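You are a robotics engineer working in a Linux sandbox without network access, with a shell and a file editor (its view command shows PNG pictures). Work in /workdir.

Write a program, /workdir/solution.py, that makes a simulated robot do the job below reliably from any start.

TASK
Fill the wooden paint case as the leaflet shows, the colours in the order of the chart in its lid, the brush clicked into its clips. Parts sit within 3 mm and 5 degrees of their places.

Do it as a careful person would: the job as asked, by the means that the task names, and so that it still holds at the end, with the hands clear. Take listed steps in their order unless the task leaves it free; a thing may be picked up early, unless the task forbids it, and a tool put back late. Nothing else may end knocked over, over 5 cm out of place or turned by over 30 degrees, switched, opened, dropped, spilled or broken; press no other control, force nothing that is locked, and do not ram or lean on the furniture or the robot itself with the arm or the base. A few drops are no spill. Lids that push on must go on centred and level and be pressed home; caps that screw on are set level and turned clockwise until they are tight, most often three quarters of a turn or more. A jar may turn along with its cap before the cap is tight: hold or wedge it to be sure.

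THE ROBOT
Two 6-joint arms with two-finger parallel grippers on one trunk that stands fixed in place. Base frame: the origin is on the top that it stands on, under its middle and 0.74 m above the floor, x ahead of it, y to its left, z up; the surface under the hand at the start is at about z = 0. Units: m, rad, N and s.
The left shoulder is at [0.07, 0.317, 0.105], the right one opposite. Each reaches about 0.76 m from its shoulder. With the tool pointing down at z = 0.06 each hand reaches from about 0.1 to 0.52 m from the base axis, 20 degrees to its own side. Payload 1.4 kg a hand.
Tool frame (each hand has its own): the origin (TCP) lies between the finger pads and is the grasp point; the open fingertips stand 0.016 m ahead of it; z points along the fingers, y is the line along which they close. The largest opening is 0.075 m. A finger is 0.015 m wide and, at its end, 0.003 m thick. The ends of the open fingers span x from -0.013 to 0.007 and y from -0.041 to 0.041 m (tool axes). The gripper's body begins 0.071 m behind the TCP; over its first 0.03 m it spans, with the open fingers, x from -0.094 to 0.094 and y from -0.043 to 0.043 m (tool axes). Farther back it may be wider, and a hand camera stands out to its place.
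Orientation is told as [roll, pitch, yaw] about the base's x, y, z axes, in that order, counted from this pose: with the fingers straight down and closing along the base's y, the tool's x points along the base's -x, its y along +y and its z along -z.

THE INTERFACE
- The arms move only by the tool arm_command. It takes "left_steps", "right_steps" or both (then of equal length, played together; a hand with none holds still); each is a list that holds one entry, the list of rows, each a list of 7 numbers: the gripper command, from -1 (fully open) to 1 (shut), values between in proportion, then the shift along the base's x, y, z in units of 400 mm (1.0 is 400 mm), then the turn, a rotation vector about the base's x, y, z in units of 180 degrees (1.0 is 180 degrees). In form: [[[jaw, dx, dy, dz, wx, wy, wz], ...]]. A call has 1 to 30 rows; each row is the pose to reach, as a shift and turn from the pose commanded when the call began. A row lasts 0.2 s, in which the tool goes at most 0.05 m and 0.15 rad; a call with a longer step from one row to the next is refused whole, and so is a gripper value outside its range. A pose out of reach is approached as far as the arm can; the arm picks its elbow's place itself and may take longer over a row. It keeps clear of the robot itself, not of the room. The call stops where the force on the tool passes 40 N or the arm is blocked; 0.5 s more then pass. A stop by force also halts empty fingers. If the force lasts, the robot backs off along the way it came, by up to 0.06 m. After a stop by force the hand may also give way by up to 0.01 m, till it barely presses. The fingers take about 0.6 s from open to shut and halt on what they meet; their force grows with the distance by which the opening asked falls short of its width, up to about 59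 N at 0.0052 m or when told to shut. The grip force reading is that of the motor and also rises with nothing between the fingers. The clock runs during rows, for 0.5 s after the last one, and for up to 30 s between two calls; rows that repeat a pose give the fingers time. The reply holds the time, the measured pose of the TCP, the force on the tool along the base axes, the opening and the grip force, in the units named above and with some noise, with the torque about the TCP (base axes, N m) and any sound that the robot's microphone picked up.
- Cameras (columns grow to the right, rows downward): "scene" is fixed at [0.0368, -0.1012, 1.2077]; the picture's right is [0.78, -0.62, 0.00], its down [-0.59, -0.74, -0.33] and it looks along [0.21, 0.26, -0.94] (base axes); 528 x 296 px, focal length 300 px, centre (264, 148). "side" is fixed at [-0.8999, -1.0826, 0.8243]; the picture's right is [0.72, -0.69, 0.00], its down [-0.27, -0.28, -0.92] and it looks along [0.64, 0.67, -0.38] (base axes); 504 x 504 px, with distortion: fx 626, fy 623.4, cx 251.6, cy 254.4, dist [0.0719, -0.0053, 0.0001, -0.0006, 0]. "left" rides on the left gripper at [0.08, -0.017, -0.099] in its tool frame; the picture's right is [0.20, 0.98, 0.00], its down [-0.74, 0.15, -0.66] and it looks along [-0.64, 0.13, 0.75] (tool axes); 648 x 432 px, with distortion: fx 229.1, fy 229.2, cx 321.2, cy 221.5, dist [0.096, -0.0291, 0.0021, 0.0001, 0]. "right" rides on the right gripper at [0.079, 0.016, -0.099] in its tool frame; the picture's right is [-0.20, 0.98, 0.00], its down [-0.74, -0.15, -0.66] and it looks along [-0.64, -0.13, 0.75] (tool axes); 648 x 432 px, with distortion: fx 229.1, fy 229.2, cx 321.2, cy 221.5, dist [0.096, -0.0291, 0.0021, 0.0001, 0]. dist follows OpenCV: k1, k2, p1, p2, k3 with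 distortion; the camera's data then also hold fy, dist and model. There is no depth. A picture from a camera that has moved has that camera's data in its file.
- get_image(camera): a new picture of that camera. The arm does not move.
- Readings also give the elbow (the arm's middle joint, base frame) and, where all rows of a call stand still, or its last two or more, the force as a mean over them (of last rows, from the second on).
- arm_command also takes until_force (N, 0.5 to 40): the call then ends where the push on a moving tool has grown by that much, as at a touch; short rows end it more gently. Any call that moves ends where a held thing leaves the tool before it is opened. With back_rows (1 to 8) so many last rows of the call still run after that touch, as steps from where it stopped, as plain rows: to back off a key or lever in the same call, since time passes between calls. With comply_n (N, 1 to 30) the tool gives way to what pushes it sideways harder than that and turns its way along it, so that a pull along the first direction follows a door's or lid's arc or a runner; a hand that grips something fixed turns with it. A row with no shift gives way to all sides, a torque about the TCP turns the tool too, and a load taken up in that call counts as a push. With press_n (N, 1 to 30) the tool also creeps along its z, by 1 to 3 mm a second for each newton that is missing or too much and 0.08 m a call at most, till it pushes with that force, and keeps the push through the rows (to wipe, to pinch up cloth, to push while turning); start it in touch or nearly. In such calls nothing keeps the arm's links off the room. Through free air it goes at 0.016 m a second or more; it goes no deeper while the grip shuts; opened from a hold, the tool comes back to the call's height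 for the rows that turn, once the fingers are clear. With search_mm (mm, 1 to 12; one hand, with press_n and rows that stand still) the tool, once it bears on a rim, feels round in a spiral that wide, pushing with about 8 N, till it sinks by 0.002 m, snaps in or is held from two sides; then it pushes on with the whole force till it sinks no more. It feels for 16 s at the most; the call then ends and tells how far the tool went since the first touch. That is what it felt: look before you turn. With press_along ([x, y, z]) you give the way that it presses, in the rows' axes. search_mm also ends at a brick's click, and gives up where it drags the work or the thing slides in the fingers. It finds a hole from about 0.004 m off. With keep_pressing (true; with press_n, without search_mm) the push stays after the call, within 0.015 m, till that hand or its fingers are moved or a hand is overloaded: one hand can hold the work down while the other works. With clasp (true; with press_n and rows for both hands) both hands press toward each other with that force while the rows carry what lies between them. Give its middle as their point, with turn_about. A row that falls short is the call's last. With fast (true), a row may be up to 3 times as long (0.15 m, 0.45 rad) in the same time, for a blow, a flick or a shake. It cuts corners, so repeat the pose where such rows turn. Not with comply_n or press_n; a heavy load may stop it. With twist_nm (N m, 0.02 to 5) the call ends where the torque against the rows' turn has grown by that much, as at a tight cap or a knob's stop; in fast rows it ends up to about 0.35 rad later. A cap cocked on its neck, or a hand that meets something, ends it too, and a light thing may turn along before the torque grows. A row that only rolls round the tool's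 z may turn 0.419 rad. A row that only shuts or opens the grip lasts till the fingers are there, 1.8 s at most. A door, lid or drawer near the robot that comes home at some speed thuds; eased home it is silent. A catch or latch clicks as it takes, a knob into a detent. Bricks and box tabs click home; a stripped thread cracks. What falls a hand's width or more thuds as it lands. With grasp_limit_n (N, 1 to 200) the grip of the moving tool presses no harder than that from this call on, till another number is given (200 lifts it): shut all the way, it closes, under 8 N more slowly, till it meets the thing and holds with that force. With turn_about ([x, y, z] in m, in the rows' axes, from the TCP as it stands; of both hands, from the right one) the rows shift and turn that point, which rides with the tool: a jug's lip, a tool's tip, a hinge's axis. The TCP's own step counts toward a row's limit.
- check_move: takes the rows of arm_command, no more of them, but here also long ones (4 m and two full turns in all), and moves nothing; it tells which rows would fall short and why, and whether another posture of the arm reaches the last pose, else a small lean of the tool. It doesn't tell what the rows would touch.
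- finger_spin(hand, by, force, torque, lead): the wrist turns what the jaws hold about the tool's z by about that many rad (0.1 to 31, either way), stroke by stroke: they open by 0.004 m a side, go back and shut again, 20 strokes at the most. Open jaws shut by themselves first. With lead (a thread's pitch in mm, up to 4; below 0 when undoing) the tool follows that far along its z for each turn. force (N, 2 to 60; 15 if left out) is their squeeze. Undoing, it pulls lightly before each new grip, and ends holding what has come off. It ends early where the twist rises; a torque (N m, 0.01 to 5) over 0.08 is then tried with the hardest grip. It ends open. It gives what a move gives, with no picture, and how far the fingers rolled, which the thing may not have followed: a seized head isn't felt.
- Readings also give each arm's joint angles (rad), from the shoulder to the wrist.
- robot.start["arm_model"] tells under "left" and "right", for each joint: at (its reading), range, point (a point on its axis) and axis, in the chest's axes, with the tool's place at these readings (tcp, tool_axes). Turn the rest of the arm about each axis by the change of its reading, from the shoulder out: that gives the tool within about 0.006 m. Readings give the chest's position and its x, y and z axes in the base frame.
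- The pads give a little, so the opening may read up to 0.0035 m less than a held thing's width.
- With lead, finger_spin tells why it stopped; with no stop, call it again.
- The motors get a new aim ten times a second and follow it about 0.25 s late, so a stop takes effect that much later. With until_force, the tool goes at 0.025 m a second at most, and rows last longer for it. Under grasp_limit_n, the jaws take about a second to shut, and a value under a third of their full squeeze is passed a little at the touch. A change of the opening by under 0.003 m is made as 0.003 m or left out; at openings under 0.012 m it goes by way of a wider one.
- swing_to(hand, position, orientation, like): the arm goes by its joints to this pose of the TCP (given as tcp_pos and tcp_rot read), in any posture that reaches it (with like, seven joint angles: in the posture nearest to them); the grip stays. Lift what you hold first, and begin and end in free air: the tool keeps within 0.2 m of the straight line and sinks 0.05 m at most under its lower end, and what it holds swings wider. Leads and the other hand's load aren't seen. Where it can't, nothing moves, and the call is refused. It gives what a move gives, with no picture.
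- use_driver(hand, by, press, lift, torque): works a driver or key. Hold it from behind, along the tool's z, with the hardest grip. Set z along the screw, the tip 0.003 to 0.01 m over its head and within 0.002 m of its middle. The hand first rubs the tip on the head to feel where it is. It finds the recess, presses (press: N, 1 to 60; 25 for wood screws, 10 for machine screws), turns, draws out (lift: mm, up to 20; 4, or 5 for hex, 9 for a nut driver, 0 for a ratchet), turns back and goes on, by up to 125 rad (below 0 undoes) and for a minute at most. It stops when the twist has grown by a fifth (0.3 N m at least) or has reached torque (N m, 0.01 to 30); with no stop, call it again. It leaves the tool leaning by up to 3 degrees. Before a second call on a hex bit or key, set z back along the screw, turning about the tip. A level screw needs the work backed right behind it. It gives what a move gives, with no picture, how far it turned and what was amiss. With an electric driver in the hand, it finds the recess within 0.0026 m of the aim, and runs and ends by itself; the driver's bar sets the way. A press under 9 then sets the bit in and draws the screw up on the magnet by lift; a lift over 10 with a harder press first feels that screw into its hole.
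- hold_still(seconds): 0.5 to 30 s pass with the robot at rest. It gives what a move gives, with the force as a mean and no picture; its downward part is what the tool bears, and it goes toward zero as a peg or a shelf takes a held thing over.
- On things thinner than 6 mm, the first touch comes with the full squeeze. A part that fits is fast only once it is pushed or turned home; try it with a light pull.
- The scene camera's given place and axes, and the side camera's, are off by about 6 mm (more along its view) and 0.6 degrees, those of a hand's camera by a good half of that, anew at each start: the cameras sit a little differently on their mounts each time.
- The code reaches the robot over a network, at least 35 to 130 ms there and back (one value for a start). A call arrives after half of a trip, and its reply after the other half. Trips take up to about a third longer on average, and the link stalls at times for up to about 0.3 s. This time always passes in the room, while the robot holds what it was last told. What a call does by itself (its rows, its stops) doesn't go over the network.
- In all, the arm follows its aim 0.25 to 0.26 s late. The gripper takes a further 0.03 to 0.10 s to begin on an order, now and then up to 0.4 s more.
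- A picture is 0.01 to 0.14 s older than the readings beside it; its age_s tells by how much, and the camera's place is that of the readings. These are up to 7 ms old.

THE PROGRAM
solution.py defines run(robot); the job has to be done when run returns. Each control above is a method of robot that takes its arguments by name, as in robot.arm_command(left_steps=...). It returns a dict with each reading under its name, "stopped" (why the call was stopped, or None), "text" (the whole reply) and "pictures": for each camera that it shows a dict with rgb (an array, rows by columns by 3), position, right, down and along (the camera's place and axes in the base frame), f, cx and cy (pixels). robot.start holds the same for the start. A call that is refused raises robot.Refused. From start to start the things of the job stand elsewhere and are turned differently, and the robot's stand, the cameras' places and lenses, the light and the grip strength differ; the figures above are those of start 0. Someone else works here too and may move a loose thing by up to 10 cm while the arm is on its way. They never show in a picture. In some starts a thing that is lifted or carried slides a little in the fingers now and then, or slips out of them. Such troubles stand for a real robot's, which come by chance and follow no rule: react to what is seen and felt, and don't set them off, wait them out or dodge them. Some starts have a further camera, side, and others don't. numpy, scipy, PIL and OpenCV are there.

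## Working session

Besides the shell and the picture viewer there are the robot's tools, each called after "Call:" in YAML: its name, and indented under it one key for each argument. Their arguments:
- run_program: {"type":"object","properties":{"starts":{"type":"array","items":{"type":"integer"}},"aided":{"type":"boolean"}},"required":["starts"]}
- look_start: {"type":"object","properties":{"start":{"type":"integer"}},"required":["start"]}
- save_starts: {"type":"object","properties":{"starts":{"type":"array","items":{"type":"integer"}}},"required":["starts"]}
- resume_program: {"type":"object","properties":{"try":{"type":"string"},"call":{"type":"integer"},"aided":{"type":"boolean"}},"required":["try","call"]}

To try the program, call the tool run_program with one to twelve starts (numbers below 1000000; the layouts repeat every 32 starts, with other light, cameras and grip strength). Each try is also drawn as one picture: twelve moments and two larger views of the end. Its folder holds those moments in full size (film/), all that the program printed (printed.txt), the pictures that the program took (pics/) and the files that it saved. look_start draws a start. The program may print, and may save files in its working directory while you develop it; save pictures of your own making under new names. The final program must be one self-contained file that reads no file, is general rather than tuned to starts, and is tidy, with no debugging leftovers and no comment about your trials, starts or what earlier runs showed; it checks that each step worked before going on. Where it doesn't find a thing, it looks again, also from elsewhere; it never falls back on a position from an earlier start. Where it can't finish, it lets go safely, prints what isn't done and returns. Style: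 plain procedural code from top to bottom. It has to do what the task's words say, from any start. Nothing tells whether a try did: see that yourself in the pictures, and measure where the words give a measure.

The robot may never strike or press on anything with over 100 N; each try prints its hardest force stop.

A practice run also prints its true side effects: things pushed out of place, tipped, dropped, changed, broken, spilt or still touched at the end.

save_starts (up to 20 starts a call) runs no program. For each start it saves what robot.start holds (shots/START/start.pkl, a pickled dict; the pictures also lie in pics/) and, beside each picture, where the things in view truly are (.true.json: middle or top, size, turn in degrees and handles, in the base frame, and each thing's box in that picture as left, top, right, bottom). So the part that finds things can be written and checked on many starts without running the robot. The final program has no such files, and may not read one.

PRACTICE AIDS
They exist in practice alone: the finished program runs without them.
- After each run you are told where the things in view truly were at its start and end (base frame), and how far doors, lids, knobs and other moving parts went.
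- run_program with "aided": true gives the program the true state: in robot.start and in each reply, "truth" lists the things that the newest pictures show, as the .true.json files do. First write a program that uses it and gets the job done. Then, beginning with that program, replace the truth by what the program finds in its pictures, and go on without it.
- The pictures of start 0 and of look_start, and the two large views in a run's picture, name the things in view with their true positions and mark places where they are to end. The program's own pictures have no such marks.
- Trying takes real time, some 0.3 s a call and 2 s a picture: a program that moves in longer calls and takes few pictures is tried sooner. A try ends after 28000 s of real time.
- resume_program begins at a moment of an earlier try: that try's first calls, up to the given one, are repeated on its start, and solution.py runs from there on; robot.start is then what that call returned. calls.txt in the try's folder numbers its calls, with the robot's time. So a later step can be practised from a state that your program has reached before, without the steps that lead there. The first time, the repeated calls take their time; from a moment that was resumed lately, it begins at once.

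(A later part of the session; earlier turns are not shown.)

```bash
cd /workdir; cat src/a_geom.py src/b_shapes.py src/c_grips.py
```

```text
"""Fill the paint case: insert, pans in the chart's order, dippers, eraser, brush.

The arms read their own pose only roughly, so the program first looks over the table
with both hand cameras and calibrates the arms on what it sees. Each part is then
picked up, lined up over its place by sight, lowered, let go and checked.
Lengths are in metres, except in the tables marked as millimetres.
"""
from types import SimpleNamespace as Bag

import cv2
import numpy as np
from scipy.optimize import linear_sum_assignment
from scipy.sparse.csgraph import dijkstra
from scipy.spatial import ConvexHull
from scipy.spatial.transform import Rotation

MM = 1e-3
DEG = np.pi / 180
RANDOM = np.random.default_rng(0)


# ---------------------------------------------------------------- poses (4 x 4, also in stacks)

def motion(d):
    """Pose from a shift and a rotation vector."""
    d = np.asarray(d, float)
    T = np.zeros(d.shape[:-1] + (4, 4))
    T[..., :3, :3] = Rotation.from_rotvec(d[..., 3:].reshape(-1, 3)).as_matrix().reshape(d.shape[:-1] + (3, 3))
    T[..., :3, 3] = d[..., :3]
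    T[..., 3, 3] = 1
    return T


def twist(T):
    """Shift and rotation vector of a pose."""
    turn = Rotation.from_matrix(T[..., :3, :3].reshape(-1, 3, 3)).as_rotvec()
    return np.concatenate([T[..., :3, 3], turn.reshape(T.shape[:-2] + (3,))], -1)


def shift(x, y, z):
    T = np.zeros(np.broadcast(x, y, z).shape + (4, 4)) + np.eye(4)
    T[..., 0, 3], T[..., 1, 3], T[..., 2, 3] = x, y, z
    return T


def along(way, distance):
    return shift(*np.moveaxis(way * distance, -1, 0))


def spin(axis, angle):
    T = np.zeros(np.shape(angle) + (4, 4)) + np.eye(4)
    i, j = (axis + 1) % 3, (axis + 2) % 3
    T[..., i, i] = T[..., j, j] = np.cos(angle)
    T[..., j, i] = np.sin(angle)
    T[..., i, j] = -T[..., j, i]
    return T


def flat(x, y, yaw, z=0.):
    return shift(x, y, z) @ spin(2, yaw)


def heading(T):
    return np.arctan2(T[..., 1, 0], T[..., 0, 0])


def tilt_of(T):
    return np.arccos(np.clip(T[..., 2, 2], -1, 1))


def level(pose, z=0.):
    return flat(pose[0, 3], pose[1, 3], heading(pose), z)


def settled(pose):
    """A pose that is all but level on one of its faces is made so."""
    axis = pose[:3, np.abs(pose[2, :3]).argmax()]
    error = np.cross(axis * np.sign(axis[2]), [0, 0, 1])
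    return pose @ motion(np.r_[0, 0, 0, error @ pose[:3, :3]]) if norm(error) < 4 * DEG else pose


def inv(T):
    return np.linalg.inv(T)


def apply(T, points):
    return np.asarray(points, float) @ np.swapaxes(T[..., :3, :3], -1, -2) + T[..., None, :3, 3]


def norm(v):
    return np.linalg.norm(v, axis=-1)


def grid(*axes):
    return np.stack(np.meshgrid(*axes, indexing='ij'), -1).reshape(-1, len(axes))


# ---------------------------------------------------------------- the arms

DOWN = spin(1, np.pi)
FLANGE = shift(-.044, 0, -.1663) @ DOWN
JOINTS = [(shift(0, 0, .105), 2, 1), (shift(.02, 0, 0), 1, 1), (shift(0, 0, .264) @ spin(1, -np.pi / 2), 1, 1),
          (shift(.245, 0, .06) @ spin(1, -np.pi / 2), 1, 1), (shift(0, 0, -.074), 0, -1), (np.eye(4), 2, -1)]
LOWER = np.array([-2.5, -1.45, .5, -1.5, -1.3, -2.03])
UPPER = np.array([2.5, 2., 3., 1.52, 1.3, 2.03])
MASSES = [(1, [0, 0, .132], 1.3), (2, [.1225, 0, .03], .9), (3, [0, 0, 0], .4), (5, [0, 0, -.056], .9)]
STIFFNESS = np.array([80, 80, 80, 10, 10, 10])
FRICTION = np.array([.1, .28, .2, .15, .2, .1]) * DEG
FULL_OPEN = .075


def links(base, q):
    """Frames of the six links and of the tool."""
    frames = [base]
    for k, (offset, axis, sign) in enumerate(JOINTS):
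        frames.append(frames[-1] @ offset @ spin(axis, sign * q[..., k]))
    return frames[1:] + [frames[-1] @ FLANGE]


def joints_for(base, tool):
    """Joint angles that give a tool pose; out of reach, the elbow comes out past its limit."""
    wrist = inv(base @ JOINTS[0][0]) @ tool @ inv(FLANGE)
    yaw = np.arctan2(wrist[..., 1, 3], wrist[..., 0, 3])
    M = spin(2, -yaw) @ wrist
    pitch = np.arctan2(M[..., 0, 2], M[..., 2, 2])
    x, z = M[..., 0, 3] + .074 * np.sin(pitch) - .02, M[..., 2, 3] + .074 * np.cos(pitch)
    upper, fore = .264, np.hypot(.245, .06)
    bend = np.arccos(np.clip((x * x + z * z - upper ** 2 - fore ** 2) / (2 * upper * fore), -1, 1))
    shoulder = np.arctan2(x, z) - np.arctan2(fore * np.sin(bend), upper + fore * np.cos(bend))
    elbow = bend + np.arctan2(.06, .245)
    return np.stack([yaw, shoulder, elbow, pitch + np.pi - shoulder - elbow,
                     np.arcsin(np.clip(M[..., 1, 2], -1, 1)), -np.arctan2(M[..., 1, 0], M[..., 1, 1])], -1)


def gravity(q):
    """Torque of the arm's own weight about each joint."""
    frames = links(np.eye(4), q)
    torque = np.zeros(q.shape)
    for link, centre, mass in MASSES:
        c = apply(frames[link], [centre])[..., 0, :]
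        for k in range(link + 1):
            _, axis, sign = JOINTS[k]
            torque[..., k] -= 9.81 * mass * sign * np.cross(frames[k][..., :3, axis], c - frames[k][..., :3, 3])[..., 2]
    return torque


def give(q, force):
    """How far the soft joints have to be commanded on for the finger pads to push with this force."""
    frames = links(np.eye(4), q)
    pads = apply(frames[-1], [[0, 0, .012]])[0]
    return np.array([sign * np.cross(pads - frame[:3, 3], force) @ frame[:3, axis]
                     for frame, (_, axis, sign) in zip(frames, JOINTS)]) / STIFFNESS


# An arm's calibration: joint offsets, joint flex, joint play, place of the base, place of the camera.
CALIBRATION_SPREAD = np.r_[[.03] * 6, [.006] * 6, [.002] * 6, .001, .001, .003, .02, .02, 1e-4, [.004] * 3, [.005] * 3]


def joint_errors(cal, torque, way):
    """By how much the joints truly stand off their readings; way is the base joint's last direction."""
    side = np.tanh(torque / .05)
    side[..., 0] = way
    return cal[..., :6] + cal[..., 6:12] * torque + cal[..., 12:18] * side


def true_base(arm):
    return arm.base @ motion(arm.cal[18:24])


def true_tool(arm, q):
    return links(true_base(arm), q + joint_errors(arm.cal, gravity(q), arm.way))[-1]


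def readings_for(arm, tool):
    """Joint readings at which the tool truly has this pose."""
    q = joints_for(true_base(arm), tool)
    return q - joint_errors(arm.cal, gravity(q - arm.cal[:6]), arm.way)


# ---------------------------------------------------------------- shapes for keeping clear (mm)

def block(x, y, z, rounding=0, pose=np.eye(4)):
    """A box given by its three ranges, with its upright edges rounded."""
    span = np.array([x, y, z]) * MM
    return pose @ shift(*span.mean(1)), np.ptp(span, axis=1) / 2, rounding * MM


LID = shift(0, 76 * MM, 28 * MM) @ spin(0, -15 * DEG)
SHEET = spin(1, 30 * DEG)
BLOCKS = {
    'case': [block((-148, 148), (-76, -70), (0, 26)), block((-148, 148), (70, 78), (0, 28)),
             block((-148, -142), (-76, 76), (0, 26)), block((142, 148), (-76, 76), (0, 26)),
             block((78, 148), (-76, 76), (0, 20)), block((-148, 148), (-76, 76), (0, 6.5)),
             block((-148, 148), (20, 24), (0, 153), pose=LID),
             block((-148, 148), (0, 24), (0, 6), pose=LID), block((-148, 148), (0, 24), (146, 153), pose=LID),
             block((-148, -142), (0, 24), (0, 153), pose=LID), block((142, 148), (0, 24), (0, 153), pose=LID)],
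    'insert': [block((-109.4, 109.4), (-69.4, 69.4), (0, 10)),
               block((-38, -22), (-7.5, 7.5), (10, 31)), block((22, 38), (-7.5, 7.5), (10, 31))],
    'pan': [block((-12, 12), (-18, 18), (0, 16))],
    'dipper': [block((-20, 20), (-20, 20), (0, 34), 20)],
    'eraser': [block((-20, 20), (-7, 7), (0, 26))],
    'brush': [block((-85, 85), (-4, 4), (-4, 4))],
    'rest': [block((-38, 38), (-15, 15), (0, 6)), block((-37, -26), (-15, 15), (0, 16)),
             block((26, 37), (-15, 15), (0, 16))],
    'leaflet': [block((-3, 60), (-215, 215), (0, 340), pose=SHEET), block((50, 200), (-215, 215), (0, 90)),
                block((100, 200), (-215, 215), (0, 180))],
    'stand': [block((-55, 55), (-55, 55), (0, 60), 55), block((-35, 35), (-35, 35), (0, 900), 35),
              block((15, 105), (195, 405), (0, 12)), block((15, 105), (-405, -195), (0, 12)),
              block((15, 105), (255, 345), (0, 140), 45), block((15, 105), (-345, -255), (0, 140), 45)],
}

FINGER = np.array([[x, y, -h, .3 + .035 * (h + 16)]
                   for h in (-16, -12, -8, -4, 0, 6, 12, 20, 29, 38, 46, 52, 62)
                   for x in np.linspace(np.interp(h, [-16, 0, 20, 37, 46, 52], [-5, -17, -32, -47, -62, -96]),
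                                        np.interp(h, [-16, 20, 55], [7.3, 8, 11]), 4)
                   for y in (0, np.interp(h, [-16, 12, 38, 50], [2.6, 7, 17.4, 21]))]) * MM
PALM = np.array([[x, y, -77, 10] for x in (-87, -67, -47, -26, -5) for y in (-36, -12, 12, 36)]
                + [[-78, y, -98, 20] for y in (-12, 12)] + [[-44, 0, -h, 34] for h in (108, 130, 152, 174, 196)]) * MM
CAMERA_BALLS = np.array([[86, -17, -107, 18]] + [[x, -x / 5, x / 9 - 119, 10] for x in range(-6, 75, 13)]) * MM
LINK_BALLS = {1: np.array([[0, 0, z, 52] for z in (125, 170, 215, 264)]) * MM,
              2: np.array([[x, 0, 60, 46] for x in (40, 80, 120, 160, 200, 245)]) * MM,
              3: np.array([[0, 0, -74, 40], [62, 0, -74, 43], [55, 0, -25, 38]]) * MM}


def finger_points(width):
    finger = FINGER + np.multiply.outer(width, [[0, .5, 0, 0]])
    return np.concatenate([finger * [1, -1, 1, 1], finger], -2)


def surface_points(kind):
    points = []
    for pose, half, rounding in BLOCKS[kind]:
        p = grid(*[np.linspace(-h, h, 2 + int(h / .011)) for h in half])
        if rounding:
            p[:, :2] *= np.minimum(1, rounding / (norm(p[:, :2]) + 1e-9))[:, None]
        points.append(apply(pose, p))
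    return np.vstack(points)


def placed(kind, pose):
    return [(pose @ T, half, rounding) for T, half, rounding in BLOCKS[kind]]


def distances(balls, blocks, horizon=.03):
    """Least distance of each set of balls (x, y, z, radius) from the blocks, up to a horizon."""
    every = balls.reshape(-1, 4)
    x, y, z, radius = np.ascontiguousarray(every.T)
    least = np.full(len(every), horizon)
    for pose, half, rounding in blocks:
        extent = np.abs(pose[:3, :3]) @ half + horizon
        near = np.flatnonzero(np.abs(x - pose[0, 3]) - radius < extent[0])
        near = near[(np.abs(y[near] - pose[1, 3]) - radius[near] < extent[1])
                    & (z[near] - pose[2, 3] - radius[near] < extent[2])]
        d = np.abs((every[near, :3] - pose[:3, 3]) @ pose[:3, :3]) - half + [rounding, rounding, 0]
        side = np.hypot(np.maximum(d[:, 0], 0), np.maximum(d[:, 1], 0)) + np.minimum(d[:, :2].max(1), 0) - rounding
        gap = np.hypot(np.maximum(side, 0), np.maximum(d[:, 2], 0)) + np.minimum(np.maximum(side, d[:, 2]), 0)
        least[near] = np.minimum(least[near], gap - radius[near])
    return least.reshape(balls.shape[:-1]).min(-1)


def arm_balls(arm, q, width, load=None):
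    """Balls that cover the links, the hand, and the fingers with the points of their load."""
    frames = links(true_base(arm), q + joint_errors(arm.cal, gravity(q), arm.way))

    def carried(frame, balls):
        centres = apply(frame, balls[..., :3])
        return np.concatenate([centres, np.broadcast_to(balls[..., 3:], centres.shape[:-1] + (1,))], -1)

    hand = np.vstack([PALM, CAMERA_BALLS * [1, arm.side, 1, 1]])
    tips = carried(frames[-1], finger_points(width))
    if load is not None:
        tips = np.concatenate([tips, carried(frames[-1], np.c_[load, np.zeros(len(load))])], -2)
    return np.concatenate([carried(frames[k], b) for k, b in LINK_BALLS.items()], -2), carried(frames[-1], hand), tips


BASES = [block((12, 108), (y - 118, y + 118), (0, 64)) for y in (-300, 300)]


def own_room(arm, body, hand, tips):
    """How far the hand is from where the robot refuses to move it: near its bases, its shoulder and its upper arm."""
    outer = np.concatenate([hand, tips[:, ::5]], -2)
    room = distances(outer, BASES, .06)
    outer[:, len(PALM):hand.shape[1], 3] -= .016
    shoulder = norm(outer[..., :3] - arm.base[:3, 3] - [0, 0, .114]) - .081
    upper_arm = norm(outer[:, None, :, :3] - body[:, :4, None, :3]).min(1) - .06
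    return np.minimum(room, (np.minimum(shoulder, upper_arm) - outer[..., 3]).min(1)) - arm.caution


def clearance(arm, q, width, blocks, load=None, floor=0.):
    """Room that is left at each posture; negative if it collides or passes a joint limit."""
    room, width = np.full(len(q), -1.), np.broadcast_to(width, len(q))
    valid = np.flatnonzero(((q >= LOWER) & (q <= UPPER)).all(-1))
    for k in range(0, len(valid), 500):
        part = valid[k:k + 500]
        body, hand, tips = arm_balls(arm, q[part], width[part], load)
        balls = np.concatenate([body, hand, tips], -2)
        room[part] = np.minimum.reduce([distances(balls, blocks), own_room(arm, body, hand, tips),
                                        (balls[:, 4:, 2] - balls[:, 4:, 3]).min(-1) - floor])
    return room


# ---------------------------------------------------------------- ways to hold the parts

TIP = np.array([[7, 0, 16], [-5, 0, 16], [-17, 0, 0]]) * MM
LEANS = np.array([0, 8, -8, 16, -16, 24, -24, 32, -32, 40, -40, 48, -48]) * DEG
GRIP = np.dtype([('pose', float, (4, 4)), ('width', float), ('cost', float)])


def lean_cost(lean):
    """Leaning makes a grip less sure, most of all toward the camera, which then sees the work edge-on."""
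    return (lean / (30 * DEG)) ** 2 * np.where(lean < 0, 1.3, 1)


def grips_at(x, lowest, width, yaws, cost=0.):
    """Grips round the point x on a part's axis, leaning about the closing line (mm)."""
    grips = []
    for yaw, lean in grid(np.array(yaws) * DEG, LEANS):
        T = spin(2, yaw) @ spin(1, lean) @ DOWN
        pad = apply(T, [[0, 0, 12 * MM]])[0]
        pose = shift(x * MM - pad[0], -pad[1], lowest * MM - apply(T, TIP)[:, 2].min()) @ T
        grips.append((pose, width * MM, cost + lean_cost(lean)))
    return grips


def rough_grips(kind):
    """Grips from any side that hold a part just well enough to set it down elsewhere."""
    _, half, rounding = BLOCKS[kind][0]
    yaw, lean, roll = grid(np.arange(0, 1 if rounding else 180, 15), np.arange(-48, 61, 12), np.arange(-24, 25, 6)).T * DEG
    T = spin(2, yaw) @ spin(0, roll) @ spin(1, lean) @ DOWN
    s, c = np.abs(np.sin(yaw)) + 1e-9, np.abs(np.cos(yaw)) + 1e-9
    width = 2 * np.min([half[0] * s + half[1] * c, (half[0] + .012 * c) / s, (half[1] + .012 * s) / c], 0)
    width = width * np.cos(roll) + .008 * np.abs(np.sin(roll))
    rise = (width + .008) / 2 * np.abs(np.sin(roll))
    height = np.maximum(.001 + rise, 2 * half[2] - .012 - rise)
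    pad = apply(T, [[0, 0, .012]])[:, 0]
    grips = np.zeros(len(T), GRIP)
    grips['pose'] = shift(-pad[:, 0], -pad[:, 1], height - apply(T, TIP)[..., 2].min(1)) @ T
    grips['width'], grips['cost'] = width, (lean / .5) ** 2 + (roll / .15) ** 2 + 6 * s * c
    return grips[height + rise < 2 * half[2] - .004]


GRIPS = {kind: np.array(grips, GRIP) for kind, grips in {
    'pan': grips_at(0, 8.5, 36, [0]) + grips_at(0, 9.2, 24, [90], .7),
    'insert': grips_at(30, 14, 15, (0, 180), .7) + grips_at(30, 14, 16, (90, 270)),
    'dipper': grips_at(0, 20, 40, [0]),
    'eraser': grips_at(0, 16, 14, [0]) + grips_at(0, 16, 40, [90], 2.5),
    'brush': grips_at(0, -7, 8, [0], 1.5) + grips_at(0, -7, 8, [180]),
}.items()}
# The turns that leave a part looking the same, and how hard it is held (N).
HALF_TURNS = spin(2, np.array([0, np.pi]))
TURNS = {'pan': HALF_TURNS, 'insert': HALF_TURNS, 'eraser': HALF_TURNS,
         'dipper': spin(2, np.arange(0, 360, 15) * DEG), 'brush': spin(0, LEANS[:11])}
SQUEEZE = {'pan': 25, 'insert': 35, 'dipper': 15, 'eraser': 15, 'brush': 40}

SMALL = ('pan', 'dipper', 'eraser')


def grounded(kind, turned):
    """A small part in these orientations, with its middle over the origin and its lowest point on the table."""
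    points = apply(turned, surface_points(kind))
    middle = points.mean(-2)
    return shift(-middle[..., 0], -middle[..., 1], -points[..., 2].min(-1)) @ turned


def tipped(kind, in_hand):
    """The orientations that a held part takes as the tool leans, and what is left to do if it is let go in them.

    It topples onto the face that its middle is over. From a side it takes one more turn, from upside down two.
    """
    turned = spin(1, LEANS) @ DOWN @ in_hand[..., None, :, :]
    up = turned[..., 2, :3] / BLOCKS[kind][0][1]
    if kind == 'dipper':
        up = np.stack([norm(up[..., :2]), 0 * up[..., 0], up[..., 2]], -1)
    turns = np.where(np.abs(up).argmax(-1) < 2, 1, 2 * (up[..., 2] < 0) * (kind != 'eraser'))
    _, second, first = np.moveaxis(np.sort(np.abs(up)), -1, 0)
    return turned, 15 * turns + 14 * (second / first) ** 2 + lean_cost(LEANS) + 6 * (LEANS > .6)


def fallen_grips(thing):
    """Grips round the middle of a part that has fallen over, across whichever of its faces stand upright."""
    middle, half, _ = BLOCKS[thing.kind][0]
    middle = (thing.pose @ middle)[:3, 3]
    lowest = apply(thing.pose, surface_points(thing.kind))[:, 2].min()
    lines = zip(thing.pose[:3, :3].T, 2 * half)
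    if thing.kind == 'dipper':
        across = np.cross(thing.pose[:3, 2], [0, 0, 1]) + [1e-6, 0, 0]
        lines = [(across / norm(across), 2 * half[0])]
    grips = []
    for line, width in lines:
        for y, lean in [(sign * line, lean) for sign in (1, -1) for lean in LEANS if abs(line[2]) < .6]:
            T = spin(2, np.arctan2(-y[0], y[1])) @ spin(0, np.arcsin(y[2])) @ spin(1, lean) @ DOWN
            T = shift(*middle - apply(T, [[0, 0, 12 * MM]])[0]) @ T
            hold = inv(thing.pose) @ shift(0, 0, max(0, lowest + 3 * MM - apply(T, TIP)[:, 2].min())) @ T
            grips.append((hold, width, .6 * (lean_cost(lean) + tipped(thing.kind, inv(hold))[1].min())))
    return np.array(grips, GRIP)
```

```bash
cd /workdir; cat src/d_move.py src/e_view.py
```

```text
# ---------------------------------------------------------------- moving

world = Bag()


class Trouble(Exception):
    """A step did not go as planned."""


def read_tool(reply, name):
    turn = Rotation.from_euler('xyz', reply[name + '_tcp_rot']).as_rotvec()
    return motion(np.r_[reply[name + '_tcp_pos'], turn]) @ DOWN


def note(reply):
    world.heard += str(reply.get('heard', ''))
    for arm in world.arms:
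        q = joints_for(arm.base, read_tool(reply, arm.name))
        arm.way = np.clip(arm.way + (q[0] - arm.q[0]) / (.1 * DEG), -1, 1)
        arm.q, arm.width = q, reply[arm.name + '_grip_width']
        arm.force = np.array(reply[arm.name + '_contact_force'])
    return reply


def swing(arm, q):
    """Go a short way by the joints; this also sets the commanded posture afresh."""
    T = links(arm.base, q)[-1]
    angles = Rotation.from_matrix((T @ DOWN)[:3, :3]).as_euler('xyz')
    note(world.robot.swing_to(hand=arm.name, position=T[:3, 3].tolist(), orientation=angles.tolist()))
    arm.aim = q


def play(arm, postures, opening=None, **options):
    """Command these postures, a row each."""
    if opening is not None:
        arm.opening = float(np.clip(opening, 0, FULL_OPEN))
    for k in range(0, len(postures), 30):
        part = np.array(postures[k:k + 30])
        start, tools = links(arm.base, arm.aim)[-1], links(arm.base, part)[-1]
        rows = np.c_[np.full(len(part), 1 - 2 * arm.opening / FULL_OPEN), (tools - start)[:, :3, 3] / .4,
                     twist(tools @ inv(start))[:, 3:] / np.pi]
        reply = note(world.robot.arm_command(**{arm.name + '_steps': [rows.tolist()]}, **options))
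        for step in np.diff(np.vstack([arm.aim, part]), axis=0):
            arm.drag = np.clip(arm.drag + step, -FRICTION, FRICTION)
        arm.aim = part[-1]
        fell_short = 'out of reach' in reply['text']
        if reply['stopped'] or fell_short:
            arm.aim, arm.astray = arm.q, True
            arm.caution += .004 * ("robot's body" in reply['text'])
            if arm.held and 'left the tool' in str(reply['stopped']):
                arm.width = 0.
            raise Trouble(f"the {arm.name} arm {reply['stopped'] or 'fell short'}")
    return reply


def eased(arm, a, b, pace=.04):
    """Postures from a to b that start and end gently, at most pace metres a row."""
    tools = links(arm.base, np.linspace(a, b, 21))[-1]
    steps = twist(inv(tools[:-1]) @ tools[1:])
    rows = int(20 * max(norm(steps[:, :3]).max() / pace, norm(steps[:, 3:]).max() / (3.3 * pace)) * np.pi / 2) + 1
    return list(a + (b - a) * (.5 - .5 * np.cos(np.linspace(0, np.pi, rows + 1)[1:, None])))


def standing(skip=()):
    """Blocks of the robot's stand and of all things whose places are known."""
    return BLOCKS['stand'] + [b for name, thing in world.things.items() if name not in skip and thing.pose is not None
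                              for b in placed(thing.kind, thing.pose)]


def obstacles(arm, skip=()):
    """What an arm has to keep clear of while the other one is folded aside."""
    other = shift(.05, -.29 * arm.side, 0)
    walls = [block((0, 400), (-2000, 2000), (0, 2000), pose=spin(2, angle) @ shift(distance, 0, 0))
             for angle, distance in zip(WALL_ANGLES, world.table_reach)]
    return standing(skip) + walls + [block((-65, 65), (-65, 65), (0, 480), 65, other),
                                            block((-130, 130), (-130, 130), (200, 520), 130, other)]


WALL_ANGLES = np.arange(-60, 31, 7.5) * DEG
WALL_NORMALS = np.array([np.cos(WALL_ANGLES), np.sin(WALL_ANGLES)])
JOINT_WEIGHTS = np.array([1, 1, .8, .5, .5, .25])


def waypoints(arm, ends, count):
    """Random postures: some with the tool drawn up or back from either end, the others raised anywhere in between."""
    tools = links(arm.base, ends)[-1][np.arange(count // 2) % 2]
    size, back = RANDOM.uniform(.01, .18, (len(tools), 1)), RANDOM.uniform(0, 1, (len(tools), 1))
    jolt = size * RANDOM.normal(size=(len(tools), 6)) * [.3, .3, .2, 1.5, 1.5, 2.5]
    drawn = joints_for(arm.base, along((1 - back) * [0, 0, 1] - back * tools[:, :3, 2], size) @ tools @ motion(jolt))
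    share, spread = np.clip(RANDOM.uniform(-.7, 1.7, (count, 1)), 0, 1), RANDOM.uniform(.05, .9, (count, 1))
    raised = ends[0] + share * (ends[1] - ends[0])
    raised += spread * (RANDOM.normal(size=(count, 6)) * [.3, .3, .3, .3, .2, .5] + [0, -.8, 0, 0, 0, 0])
    return np.clip(np.vstack([drawn, raised]), LOWER + .03, UPPER - .03)


def route(arm, goal, room):
    """Postures that lead to the goal in straight legs; room(q) tells the clearance. None if no way is found."""
    ends = np.array([np.clip(arm.aim, LOWER, UPPER), goal])
    end_room = np.minimum(room(ends), .015) - .002

    def lack(q):
        away = norm((q[:, None] - ends) * JOINT_WEIGHTS)
        return np.minimum(wanted, (end_room + .04 * away).min(1)) - room(q)

    for count, wanted in ((0, .015), (100, .015), (200, .011), (300, .007)):
        nodes = waypoints(arm, ends, count) if count else ends[:0]
        nodes = np.vstack([ends, nodes[lack(nodes) < 0]])
        spots = nodes * JOINT_WEIGHTS
        legs = spots - spots[:, None]
        cost, checked = norm(legs) ** 1.3 + .15, np.eye(len(nodes), dtype=bool)
        for _ in range(1 + count):
            length, before = dijkstra(cost, indices=1, return_predecessors=True)
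            if np.isinf(length[0]):
                break
            path = [0]
            while path[-1] != 1:
                path.append(before[path[-1]])
            for i, j in zip(path, path[1:]):
                if not checked[i, j]:
                    q = np.linspace(nodes[i], nodes[j], 3 + int(norm(legs[i, j]) / .02))[1:-1]
                    lacking = lack(q)
                    if lacking.max() > 0:
                        # Other legs that pass close by the same spot will be blocked as well.
                        to_spot = q[lacking.argmax()] * JOINT_WEIGHTS - spots[:, None]
                        share = np.clip((to_spot * legs).sum(2) / (norm(legs) ** 2 + 1e-9), 0, 1)
                        radius = min(.01 + 4 * min(lacking.max(), .04), .4 * norm(to_spot[:2]).min() + 1e-4)
                        cost[(norm(to_spot - share[..., None] * legs) < radius) & ~checked] = np.inf
                        break
                    checked[i, j] = checked[j, i] = True
            else:
                return list(nodes[path[1:]])
    return None


def room_for(arm):
    """Clearance for travel. Until the tall things are known, the hand keeps high and near its base."""
    blocks = obstacles(arm, skip=[arm.held and arm.held.name])
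    load = apply(arm.held.in_hand, surface_points(arm.held.kind)) if arm.held else None
    case = world.things['case']
    if world.surveyed and case.pose is not None:
        return lambda q: clearance(arm, q, arm.width, blocks, load, floor=.035)
    if case.last is not None:
        blocks = blocks + placed('case', case.last)
    return lambda q: np.minimum(clearance(arm, q, arm.width, blocks, load, floor=.175),
                                .37 - norm((links(arm.base, q)[-1] - arm.base)[:, :2, 3]))


def note_sag(arm, weight):
    """At rest in free air, learn how far the joints stand off their command, friction aside."""
    arm.sag = arm.sag + weight * (np.clip(arm.aim - arm.q - arm.drag, -.03, .03) - arm.sag)


def park(arm):
    if not arm.parked:
        travel(arm, np.array([1.1 * arm.side, -.42, 1.72, 1.45, 0, 0]))
        arm.parked = True


def travel(arm, goal, opening=None):
    if arm.parked:
        for other in world.arms:
            park(other)
    path = route(arm, goal, room_for(arm))
    if path is None:
        raise Trouble(f'no free way for the {arm.name} arm')
    arm.parked = False
    play(arm, [q for a, b in zip([arm.aim] + path, path) for q in eased(arm, a, b)] + path[-1:], opening)
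    note_sag(arm, .8)


def wake_up(robot):
    """Set up the arms, raise them clear of everything on the table and fold them aside."""
    world.robot, world.arms, world.heard = robot, [], ''
    for name, side in (('left', 1), ('right', -1)):
        mount = inv(read_tool(robot.start, name)) @ camera_pose(robot.start['pictures'][name])
        world.arms.append(Bag(name=name, side=side, base=shift(.06, .3 * side, 0), mount=mount, cal=np.zeros(30), way=0,
                              q=np.zeros(6), sag=np.zeros(6), drag=np.zeros(6), opening=FULL_OPEN,
                              held=None, parked=False, astray=False, caution=0.))
    note(robot.start)
    for arm in world.arms:
        swing(arm, np.clip(arm.q - [0, .42, 0, 0, 0, 0], LOWER + .05, UPPER - .05))
    for arm in world.arms:
        park(arm)


# ---------------------------------------------------------------- pictures

def camera_pose(picture):
    u, _, vt = np.linalg.svd(np.array([picture['right'], picture['down'], picture['along']], float).T)
    T = shift(*picture['position'])
    T[:3, :3] = u @ vt
    return T


def true_mount(arm):
    return arm.mount @ motion(arm.cal[24:])


def as_view(picture, arm=None):
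    view = Bag(arm=arm, rgb=np.ascontiguousarray(picture['rgb'], np.uint8), pose=camera_pose(picture), slip=np.zeros(6),
               focal=np.array([picture['f'], picture.get('fy', picture['f'])]),
               centre=np.array([picture['cx'], picture['cy']]), lens=np.array(picture.get('dist', np.zeros(5)), float))
    if arm:
        view.q = joints_for(arm.base, view.pose @ inv(arm.mount))
        view.torque, view.way, view.width = gravity(view.q), arm.way, arm.width
        view.pose = true_tool(arm, view.q) @ true_mount(arm)
    view.mask = open_area(view)
    sort_colours(view)
    return view


def hidden(eyes, points, blocks):
    """Whether a block stands between each eye and each point."""
    covered = np.zeros((len(eyes), len(points)), bool)
    for pose, half, _ in blocks:
        a, b = apply(inv(pose), eyes)[:, None], apply(inv(pose), points)
        t = (np.array([-half, half])[:, None, None] - a) / (b - a + 1e-12)
        enter, leave = t.min(0).max(-1), t.max(0).min(-1)
        covered |= (enter < leave) & (enter < 1) & (leave > 0)
    return covered


def sight_quality(cameras, points, blocks=()):
    """How well each camera pose shows each point of the table, from 0 to 1."""
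    P = apply(inv(cameras), points)
    x, y = np.abs(P[..., 0]) / np.maximum(P[..., 2], 1e-3), P[..., 1] / np.maximum(P[..., 2], 1e-3)
    inside = (P[..., 2] > .05) & (x < 1.1) & (y > -.75) & ((y < -.22) | (x > .75) & (y < .3))
    steep = (cameras[:, None, 2, 3] - points[:, 2]) / norm(P)
    quality = inside * np.clip((steep - .45) / .3, 0, 1) * np.minimum(1, (.36 / norm(P)) ** 3)
    return quality * ~hidden(cameras[:, :3, 3], points, blocks)


def tall_blocks(but=None):
    things = [world.things[name] for name in ('case', 'leaflet') if name != but]
    return [b for thing in things if thing.pose is not None for b in placed(thing.kind, thing.pose)]


def best_outlooks(arm, points, weights):
    """Free postures from which the hand camera sees most of the points, with their scores."""
    q = RANDOM.uniform([-1.8, -.6, .6, .3, -.7, -1.95], [1.8, 1.2, 2.4, 1.48, .7, 1.95], (6000, 6))
    tools = true_tool(arm, q)
    keep = (tools[:, 2, 3] > .07) & (tools[:, 2, 3] < .3) & (tools[:, 0, 3] > .08)
    q, cameras = q[keep], tools[keep] @ true_mount(arm)
    wanted = weights > .01 * weights.max()
    points, weights = points[wanted], weights[wanted]
    order = np.argsort(-np.concatenate([sight_quality(part, points) @ weights for part in np.array_split(cameras, 8)]))[:700]
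    order = order[room_for(arm)(q[order]) > .015][:200]
    scores = sight_quality(cameras[order], points, tall_blocks()) @ weights
    scores *= 1 - .05 * norm((q[order] - arm.aim) * JOINT_WEIGHTS)
    return [(scores[k], arm, q[order[k]]) for k in np.argsort(-scores)[:3]]


UNSEEN, TABLE, PALE, WOOD, PINK, GREEN, OTHER = range(7)


def tints(rgb):
    """Warmth, greenness and brightness on a log scale."""
    L = np.log(rgb + 8)
    return np.stack([L[..., 0] - L[..., 2], L[..., 1] - (L[..., 0] + L[..., 2]) / 2, L[..., 1]], -1)


def sort_colours(view):
    """Label the pixels by their colour, taken relative to the table: the bluest large area."""
    rgb = np.float32(view.rgb)
    tint = tints(cv2.blur(rgb, (2, 2)) / 2 + cv2.blur(rgb, (2, 2), anchor=(0, 0)) / 2)
    plain = tint[(view.mask > 0) & (np.abs(tint[..., 1]) < .12) & (tint[..., 2] > 4.3)]
    earlier = [v.table for v in world.views if v.arm is view.arm]
    view.table = np.median(earlier, 0) if earlier else np.array([-.3, .02, 4.95])
    if len(plain) > 5000:
        table = np.median(plain[np.abs(plain[:, 0] - np.percentile(plain[:, 0], 12)) < .06], 0)
        if len(earlier) < 4 or abs(table[0] - view.table[0]) < .13:
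            view.table = table
    warm, green, bright = np.moveaxis(tint - view.table, -1, 0)
    view.labels = np.uint8(np.select(
        [view.mask == 0, (np.abs(warm) < .12) & (np.abs(green) < .07) & (bright > -1.), green > .22 + np.maximum(warm, 0),
         (warm > .5) & (green < -.17), warm > .48, (warm > .12) & (np.abs(green) < .09) & (bright > -.25)],
        [UNSEEN, TABLE, GREEN, PINK, WOOD, PALE], OTHER))


def extend_table(view):
    """The wall stands at the table's edge, so the arms keep within the table as far as it has been seen."""
    table = cv2.morphologyEx(np.uint8(view.labels == TABLE), cv2.MORPH_OPEN, np.ones((5, 5), np.uint8))
    _, parts, stats, _ = cv2.connectedComponentsWithStats(table)
    spots = np.argwhere(((stats[:, 4] > .25 * stats[1:, 4].max(initial=1))[parts] * table)[::2, ::2])[:, ::-1] * 2.
    if len(spots):
        points, steep = on_level(view, spots, 0)
        reach = points[steep > .45, :2] @ WALL_NORMALS
        world.table_reach = np.maximum(world.table_reach, reach.max(0, initial=0))
```

```bash
cd /workdir; cat src/f_fit.py
```

```text
# ---------------------------------------------------------------- edges of the things (mm)
# A row holds a point, the edge's direction, the outward direction, and the contrast:
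# 1 if the inner side is the brighter, -1 if the darker, 0 if that varies.

def line(a, b, outward, contrast, step=3):
    a, b = np.array(a, float), np.array(b, float)
    length = norm(b - a)
    points = a + np.linspace(1.5, length - 1.5, max(3, int(length / step)))[:, None] * (b - a) / length
    return np.c_[points * MM, np.tile(np.r_[(b - a) / length, outward, contrast], (len(points), 1))]


def rectangle(x, y, half_x, half_y, z, contrast, step=3):
    return np.vstack([edge for s in (-1, 1) for edge in (
        line([x - half_x, y + s * half_y, z], [x + half_x, y + s * half_y, z], [0, s, 0], contrast, step),
        line([x + s * half_x, y - half_y, z], [x + s * half_x, y + half_y, z], [s, 0, 0], contrast, step))])


def circle(x, y, radius, z, contrast, count=32):
    a = np.arange(count) * 2 * np.pi / count
    c, s, zero = np.cos(a), np.sin(a), 0 * a
    return np.c_[np.c_[x + radius * c, y + radius * s, z + zero] * MM, -s, c, zero, c, s, zero, contrast + zero]


def moved_edges(T, edges):
    return np.c_[apply(T, edges[:, :3]), edges[:, 3:6] @ T[:3, :3].T, edges[:, 6:9] @ T[:3, :3].T, edges[:, 9]]


WELLS = [(30 * k - 90, y) for y in (38, -38) for k in range(7)]
SWATCHES = [(30 * k - 122, z) for z in (114.7, 51.2) for k in range(7)]
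BRUSH_OUTLINE = [(-85, 1.55), (-35, 3.85), (41, 3.7), (64, 3.3), (70, 3.95), (77, 2.5), (85, .2)]
CHART_PLANE = LID @ shift(0, 20.6 * MM, 0) @ spin(0, 90.35 * DEG)
EDGES = {
    'case': np.vstack([rectangle(0, 0, 148, 76, 26, 0, 7), rectangle(0, 0, 142.3, 70.1, 26, -1, 7),
                       line([78, -70, 19.5], [78, 70, 19.5], [-1, 0, 0], 0, 6), rectangle(110, -50, 20.6, 7.6, 19.5, -1, 5),
                       circle(110, 46, 20.6, 19.5, -1, 20), circle(110, -2, 20.6, 19.5, -1, 20)]
                      + [moved_edges(CHART_PLANE, rectangle(x, z, 12.4, 19.7, 0, -1, 9)) for x, z in SWATCHES[:13]]),
    'insert': np.vstack([rectangle(0, 0, 109.4, 69.4, 10, 1, 6)]
                        + [rectangle(x, y, 12.45, 18.4, 10, -1, 6) for x, y in WELLS]),
    'dipper': np.vstack([circle(0, 0, 20, 34, 1), circle(0, 0, 19, 34, -1)]),
    'eraser': np.vstack([rectangle(0, 0, 19.75, 6.65, 25.6, 0, 2)]),
    'brush': np.vstack([line([x, s * r, 0], [next_x, s * next_r, 0], [0, s, 0], 0)
                        for (x, r), (next_x, next_r) in zip(BRUSH_OUTLINE, BRUSH_OUTLINE[1:]) for s in (-1, 1)]
                       + [line([40.6, -3, 3.5], [40.6, 3, 3.5], [1, 0, 0], -1, 1), line([63, -3, 3.1], [63, 3, 3.1], [1, 0, 0], 1, 1),
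                          line([-85.2, -2, 0], [-85.2, 2, 0], [-1, 0, 0], 0, 1)]),
}



def solid(corners):
    """Edges of a convex body; each row also holds the normals of the two faces that meet there."""
    hull = ConvexHull(corners)
    normals, edges = hull.equations[:, :3], []
    for i, j in [(i, j) for i, others in enumerate(hull.neighbors) for j in others if i < j and normals[i] @ normals[j] < .999]:
        edge = line(*hull.points[np.intersect1d(hull.simplices[i], hull.simplices[j])], normals[i] + normals[j], 0)
        edges.append(np.c_[edge, np.tile(np.r_[normals[i], normals[j]], (len(edge), 1))])
    return np.vstack(edges)


def showing(edges, eye):
    """Which edges of a convex body an eye sees: its outline, and the sharp ones within."""
    first, second = (((eye[..., None, :] - edges[:, :3]) * edges[:, k:k + 3]).sum(-1) > 0 for k in (10, 13))
    return (first ^ second) | first & second & ((edges[:, 10:13] * edges[:, 13:]).sum(1) < .5)


SOLIDS = {'pan': solid(np.vstack([grid([-12, 12], [-18, 18], [2, 14.9]), grid([-10, 10], [-18, 18], [0])])),
          'eraser': solid(grid([-19.8, 19.8], [-6.8, 6.8], [.2, 25.8])),
          'dipper': solid(np.vstack([circle(0, 0, 20.1, z, 0, 20)[:, :3] / MM for z in (0, 34)]))}

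# The share of a thing's edge points that a picture has to bear out.
SUPPORT = {'case': .55, 'insert': .55, 'pan': .42, 'dipper': .42, 'eraser': .7, 'brush': .6}


def edges_of(kind, seen, fallen=False):
    """A thing's edges when it has this pose in the camera's frame; outlines change with the side it is seen from."""
    eye = inv(seen)[:3, 3]
    if fallen:
        return SOLIDS[kind][showing(SOLIDS[kind], eye), :10]
    if kind == 'brush':
        return moved_edges(spin(0, np.arctan2(-eye[1], eye[2])), EDGES[kind])
    if kind != 'pan':
        return EDGES[kind]
    edges = []
    for k, (x, y) in enumerate([(12, 18), (18, 12)] * 2):
        side = spin(2, k * np.pi / 2)
        _, out, up = eye @ side[:3, :3] / MM - [0, y, 15]
        z = 15 if out > 0 else 15.9
        edges.append(moved_edges(side, line([2 - x, y - 2, z], [x - 2, y - 2, z], [0, 1, 0], -1)))
        if out > -up:
            edges.append(moved_edges(side, line([-x, y, 14.8], [x, y, 14.8], [0, 1, 0], 1)))
    return np.vstack(edges)


def finger_edges(width):
    edges = []
    for s in (-1, 1):
        def at(x, y, z):
            return [x, s * (width / 2 / MM + y), z]
        knee = at(7.41, 7.07, -12.25)
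        edges += [line(at(7.15, 2.41, 15.1), knee, [0, s, 0], -1, 2), line(knee, at(7.83, 17.36, -37.97), [0, s, 0], -1, 2),
                  line(at(-9.5, 0, 10.57), at(-27.5, 0, -13.84), [0, -s, 0], -1, 2),
                  line(at(7.23, -1.1, 14.22), at(7.23, 2.7, 14.22), [0, 0, 1], -1)]
    return np.vstack(edges)


# ---------------------------------------------------------------- fitting a thing's edges to a picture

def pixels(view, P):
    """Pixels of points that are given in the camera's frame."""
    z = np.maximum(P[..., 2], 1e-4)
    x, y = P[..., 0] / z, P[..., 1] / z
    r = np.minimum(x * x + y * y, 3.)
    k1, k2, p1, p2, _ = view.lens
    gain = 1 + r * (k1 + k2 * r)
    return np.stack([x * gain + 2 * p1 * x * y + p2 * (r + 2 * x * x),
                     y * gain + 2 * p2 * x * y + p1 * (r + 2 * y * y)], -1) * view.focal + view.centre


def project(view, points):
    return pixels(view, apply(inv(view.pose), points))


def on_level(view, uv, z):
    """Where the rays of these pixels meet the height z, and how steeply."""
    rays = cv2.undistortPoints(((np.reshape(uv, (-1, 1, 2)) - view.centre) / view.focal), np.eye(3), view.lens)[:, 0]
    rays = np.c_[rays, np.ones(len(rays))] @ view.pose[:3, :3].T
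    return view.pose[:3, 3] + rays * (z - view.pose[2, 3]) / np.minimum(rays[:, 2:], -1e-3), -rays[:, 2] / norm(rays)


def sample(image, uv, border=cv2.BORDER_REPLICATE):
    rows = np.clip(uv, -99, 9999).reshape(-1, uv.shape[-2], 2).astype(np.float32)
    values = cv2.remap(image, rows, None, cv2.INTER_LINEAR, borderMode=border)
    return np.float32(values).reshape(uv.shape[:-1] + image.shape[2:])


def open_area(view):
    """Mask of the picture without the hand itself."""
    mask = np.pad(np.ones(np.array(view.rgb.shape[:2]) - 8, np.uint8), 4)
    if view.arm:
        points = finger_points(view.width)[:, :3].reshape(2, -1, 8, 3)
        parts = [finger[k:k + 2].reshape(-1, 3) for finger in points for k in range(len(finger) - 1)]
        for part in parts + [grid([-.096, .003], np.linspace(-.05, .05, 5), [-.057, -.085])]:
            hull = cv2.convexHull(np.int32(np.round(pixels(view, apply(inv(true_mount(view.arm)), part)))))
            cv2.fillConvexPoly(mask, hull, 0)
        mask = cv2.erode(mask, np.ones((5, 5), np.uint8))
    return mask


def in_sight(view, points, blocks=(), slack=.0012):
    shrunk = [(pose, half - slack - .15 * np.array([r, r, 0]), r) for pose, half, r in blocks]
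    seen = sample(view.mask, project(view, points), cv2.BORDER_CONSTANT) > 0
    return seen & (apply(inv(view.pose), points)[:, 2] > .03) & ~hidden(view.pose[None, :3, 3], points, shrunk)[0]


def edge_profiles(view, T, edges, reach):
    """Edge strength across each edge point, and how the point moves across with the pose T (in the camera's frame)."""
    E = moved_edges(T, edges)
    uv = pixels(view, E[:, :3])
    along = pixels(view, E[:, :3] + E[:, 3:6] * 1e-4) - uv
    along /= norm(along)[:, None] + 1e-12
    across = along[:, ::-1] * [1, -1]
    across *= np.where(((pixels(view, E[:, :3] + E[:, 6:9] * 1e-4) - uv) * across).sum(1) < 0, -1, 1)[:, None]
    slope = ((pixels(view, apply(T @ motion(np.eye(6) * 1e-5), edges[:, :3])) - uv) * across).sum(2).T / 1e-5
    offsets = np.arange(-reach - 1, reach + 1.1, .5)
    strip = sum(sample(view.rgb, (uv + k * along)[:, None] + offsets[:, None] * across[:, None]) for k in (-1, 0, 1)) / 3
    step = strip[:, :-4] - strip[:, 4:]
    strength = np.where(edges[:, 9:] == 0, norm(step) / 1.7, step.mean(2) * edges[:, 9:])
    return offsets[2:-2], strength, slope


def fit_edges(view, T, edges, spread):
    """Fit a pose in the camera's frame that is known to within spread (a 6 x 6 root of its covariance).

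    Returns the pose, the share of the edge points that were found, and the picture's evidence:
    rows and residuals that weigh a small change of the pose.
    """
    guess = T
    slope = edge_profiles(view, T, edges, 1)[2]
    reach = int(np.clip(2.5 * np.percentile(norm(slope @ spread), 90), 3, 40))
    offsets, strength, slope = edge_profiles(view, T, edges, reach)
    best, scale = np.zeros(6), 1.
    for _ in range(1 + int(np.log2(reach / 2))):
        width = 1 + 2 * int(reach * scale / 6)
        smooth = cv2.dilate(np.sqrt(np.clip(strength, 3, 40)).astype(np.float32), np.ones((1, width), np.uint8))
        tries = np.vstack([best, best + scale * RANDOM.normal(size=(1200, 6))])
        index = np.clip(np.round((tries @ (slope @ spread).T + reach) * 2).astype(int), 0, len(offsets) - 1)
        best = tries[(smooth[np.arange(len(edges)), index].mean(1) - .03 * (tries ** 2).sum(1)).argmax()]
        scale /= 2
    T = T @ motion(spread @ best)
    to_prior = np.linalg.inv(spread)
    for reach in (3, 2.5, 2, 1.5, 1.5):
        offsets, strength, slope = edge_profiles(view, T, edges, reach + .5)
        peaks = (strength[:, 1:-1] >= strength[:, :-2]) & (strength[:, 1:-1] > strength[:, 2:])
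        k = (peaks * np.minimum(strength[:, 1:-1], 40) * np.exp(-(offsets[1:-1] / reach) ** 2)).argmax(1)
        a, b, c = (strength[np.arange(len(k)), k + j] for j in range(3))
        miss = offsets[k + 1] + .25 * np.clip((a - c) / np.minimum(a - 2 * b + c, -1e-6), -1, 1)
        found = peaks[np.arange(len(k)), k] & (b > 4)
        weight = found * np.minimum(b / 15, 1) / (1 + (miss / (.45 * reach)) ** 2) ** 2
        weight *= min(1, 6 / np.sqrt(len(edges))) / .4 ** 2
        rows = np.c_[slope, edges[:, 9]]
        info = rows.T @ (rows * weight[:, None]) + np.diag([0] * 6 + [1 / .3 ** 2])
        pull = rows.T @ (weight * miss)
        info, pull = info[:6, :6] - np.outer(info[6, :6], info[6, :6]) / info[6, 6], pull[:6] - info[6, :6] * pull[6] / info[6, 6]
        change = np.linalg.solve(info + to_prior.T @ to_prior, pull - to_prior.T @ to_prior @ twist(inv(guess) @ T))
        T = T @ motion(change)
    root = np.linalg.cholesky(info + np.eye(6)).T
    return Bag(pose=T, support=(found & (np.abs(miss) < 1.2)).mean(), root=root,
               residual=np.linalg.solve(root.T, pull - info @ change))


def adjoint(T):
    """Carries a small motion of the frame T over to the frame that T is given in."""
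    A = np.zeros(T.shape[:-2] + (6, 6))
    A[..., :3, :3] = A[..., 3:, 3:] = T[..., :3, :3]
    A[..., :3, 3:] = np.cross(T[..., :3, 3, None], T[..., :3, :3], axis=-2)
    return A


def spread_of(sideways, upward, tilt, turn):
    return np.diag([sideways * MM, sideways * MM, upward * MM, tilt * DEG, tilt * DEG, turn * DEG])


# ---------------------------------------------------------------- calibration

def calibrate(rounds=3):
    """Adjust the arms' calibration, the cameras' poses and the things' poses to all sightings together."""
    views, sightings = world.views, world.sightings
    bodies = list({id(s.body): s.body for s in sightings if s.body}.values())
    place = {id(x): 60 + 6 * k for k, x in enumerate(views + bodies)}
    for _ in range(rounds):
        spread = np.concatenate([CALIBRATION_SPREAD] * 2 + [VIEW_SPREAD] * len(views) + [BODY_SPREAD] * len(bodies))
        state = np.concatenate([a.cal for a in world.arms] + [v.slip for v in views] + [b.error for b in bodies])
        info, pull = np.diag(spread ** -2.), -state / spread ** 2
        slopes = pose_views()
        for s in sightings:
            view, arm = s.view, s.view.arm
            first = 30 * world.arms.index(arm)
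            columns = np.arange(first, first + 30)
            if s.body:
                seen = inv(view.pose) @ s.body.pose
                slope = np.hstack([-adjoint(inv(seen)) @ slopes[id(view)], np.eye(6)])
                columns = np.r_[columns, place[id(view)] + np.arange(6), place[id(s.body)] + np.arange(6)]
            else:
                seen = inv(true_mount(arm))
                slope = np.c_[np.zeros((6, 24)), -adjoint(inv(seen))]
            s.miss = s.residual - s.root @ twist(inv(s.pose) @ seen)
            slope = s.root @ slope / (1 + s.miss @ s.miss / world.leniency) ** .75
            info[np.ix_(columns, columns)] += slope.T @ slope
            pull[columns] += slope.T @ s.miss / (1 + s.miss @ s.miss / world.leniency) ** .75
        change = np.linalg.solve(info * spread * spread[:, None], pull * spread) * spread
        for k, arm in enumerate(world.arms):
            arm.cal = arm.cal + change[30 * k:30 * k + 30]
        for view in views:
            view.slip = view.slip + change[place[id(view)]:][:6]
        for body in bodies:
            step = change[place[id(body)]:][:6]
            body.pose, body.error = body.pose @ motion(step), body.error + step * (BODY_SPREAD < .01)
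        world.leniency = max(12, world.leniency / 3)
    pose_views()


VIEW_SPREAD = np.array([.0004] * 3 + [.0015] * 3)
BODY_SPREAD = np.array([1, 1, .0001, .001, .001, 10])


def pose_views():
    """Bring the views' poses up to date; returns how each changes with its arm's calibration and its own slip."""
    slopes = {}
    for arm in world.arms:
        views = [v for v in world.views if v.arm is arm]
        if views:
            q, torque, way, slip = (np.array([getattr(v, key) for v in views]) for key in ('q', 'torque', 'way', 'slip'))
            poses = np.array([links(arm.base @ motion(cal[18:24]), q + joint_errors(cal, torque, way))[-1]
                              @ motion(slip) @ arm.mount @ motion(cal[24:])
                              for cal in arm.cal + np.vstack([np.zeros(30), np.eye(30) * 1e-6])])
            change = twist(inv(poses[0]) @ poses[1:]) / 1e-6
            for k, view in enumerate(views):
                view.pose = poses[0, k]
                slopes[id(view)] = np.c_[change[:, k].T, adjoint(inv(true_mount(arm)))]
    return slopes


def paint_patches(view):
    """Plain patches of the size of a pan's paint: their rough poses and colours."""
    smooth = cv2.GaussianBlur(np.sqrt(np.float32(view.rgb) + 10) * 2, (0, 0), .8)
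    ripple = np.sqrt((cv2.Sobel(smooth, cv2.CV_32F, 1, 0) ** 2 + cv2.Sobel(smooth, cv2.CV_32F, 0, 1) ** 2).sum(2))
    patches = []
    for limit in (3, 5, 8, 13):
        count, labels, stats, _ = cv2.connectedComponentsWithStats(np.uint8(ripple < limit), connectivity=4)
        for k in np.flatnonzero((stats[:, 4] > 20) & (stats[:, 4] < 9000)):
            x, y, w, h, _ = stats[k]
            inside = labels[y:y + h, x:x + w] == k
            grown = cv2.dilate(np.pad(np.uint8(inside), 2), np.ones((3, 3), np.uint8))
            outline = max(cv2.findContours(grown, cv2.RETR_EXTERNAL, cv2.CHAIN_APPROX_NONE)[0], key=len)[:, 0] + [x - 2, y - 2]
            points, steep = on_level(view, outline, .016)
            points = np.float32(points[:, :2] / MM)
            centre, (a, b), angle = cv2.minAreaRect(points)
            short, long = sorted((a, b))
            pose = flat(centre[0] * MM, centre[1] * MM, (angle + 90 * (a > b)) * DEG)
            if (steep.min() > .4 and 12 < short < 28 and max(23, 1.2 * short) < long < 42
                    and cv2.contourArea(points) > .78 * a * b and view.mask[y:y + h, x:x + w][inside].all()
                    and all(norm((pose - p.pose)[:2, 3]) > .012 for p in patches)):
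                patches.append(Bag(pose=pose, colour=np.median(view.rgb[y:y + h, x:x + w][inside], 0)))
    return patches
```

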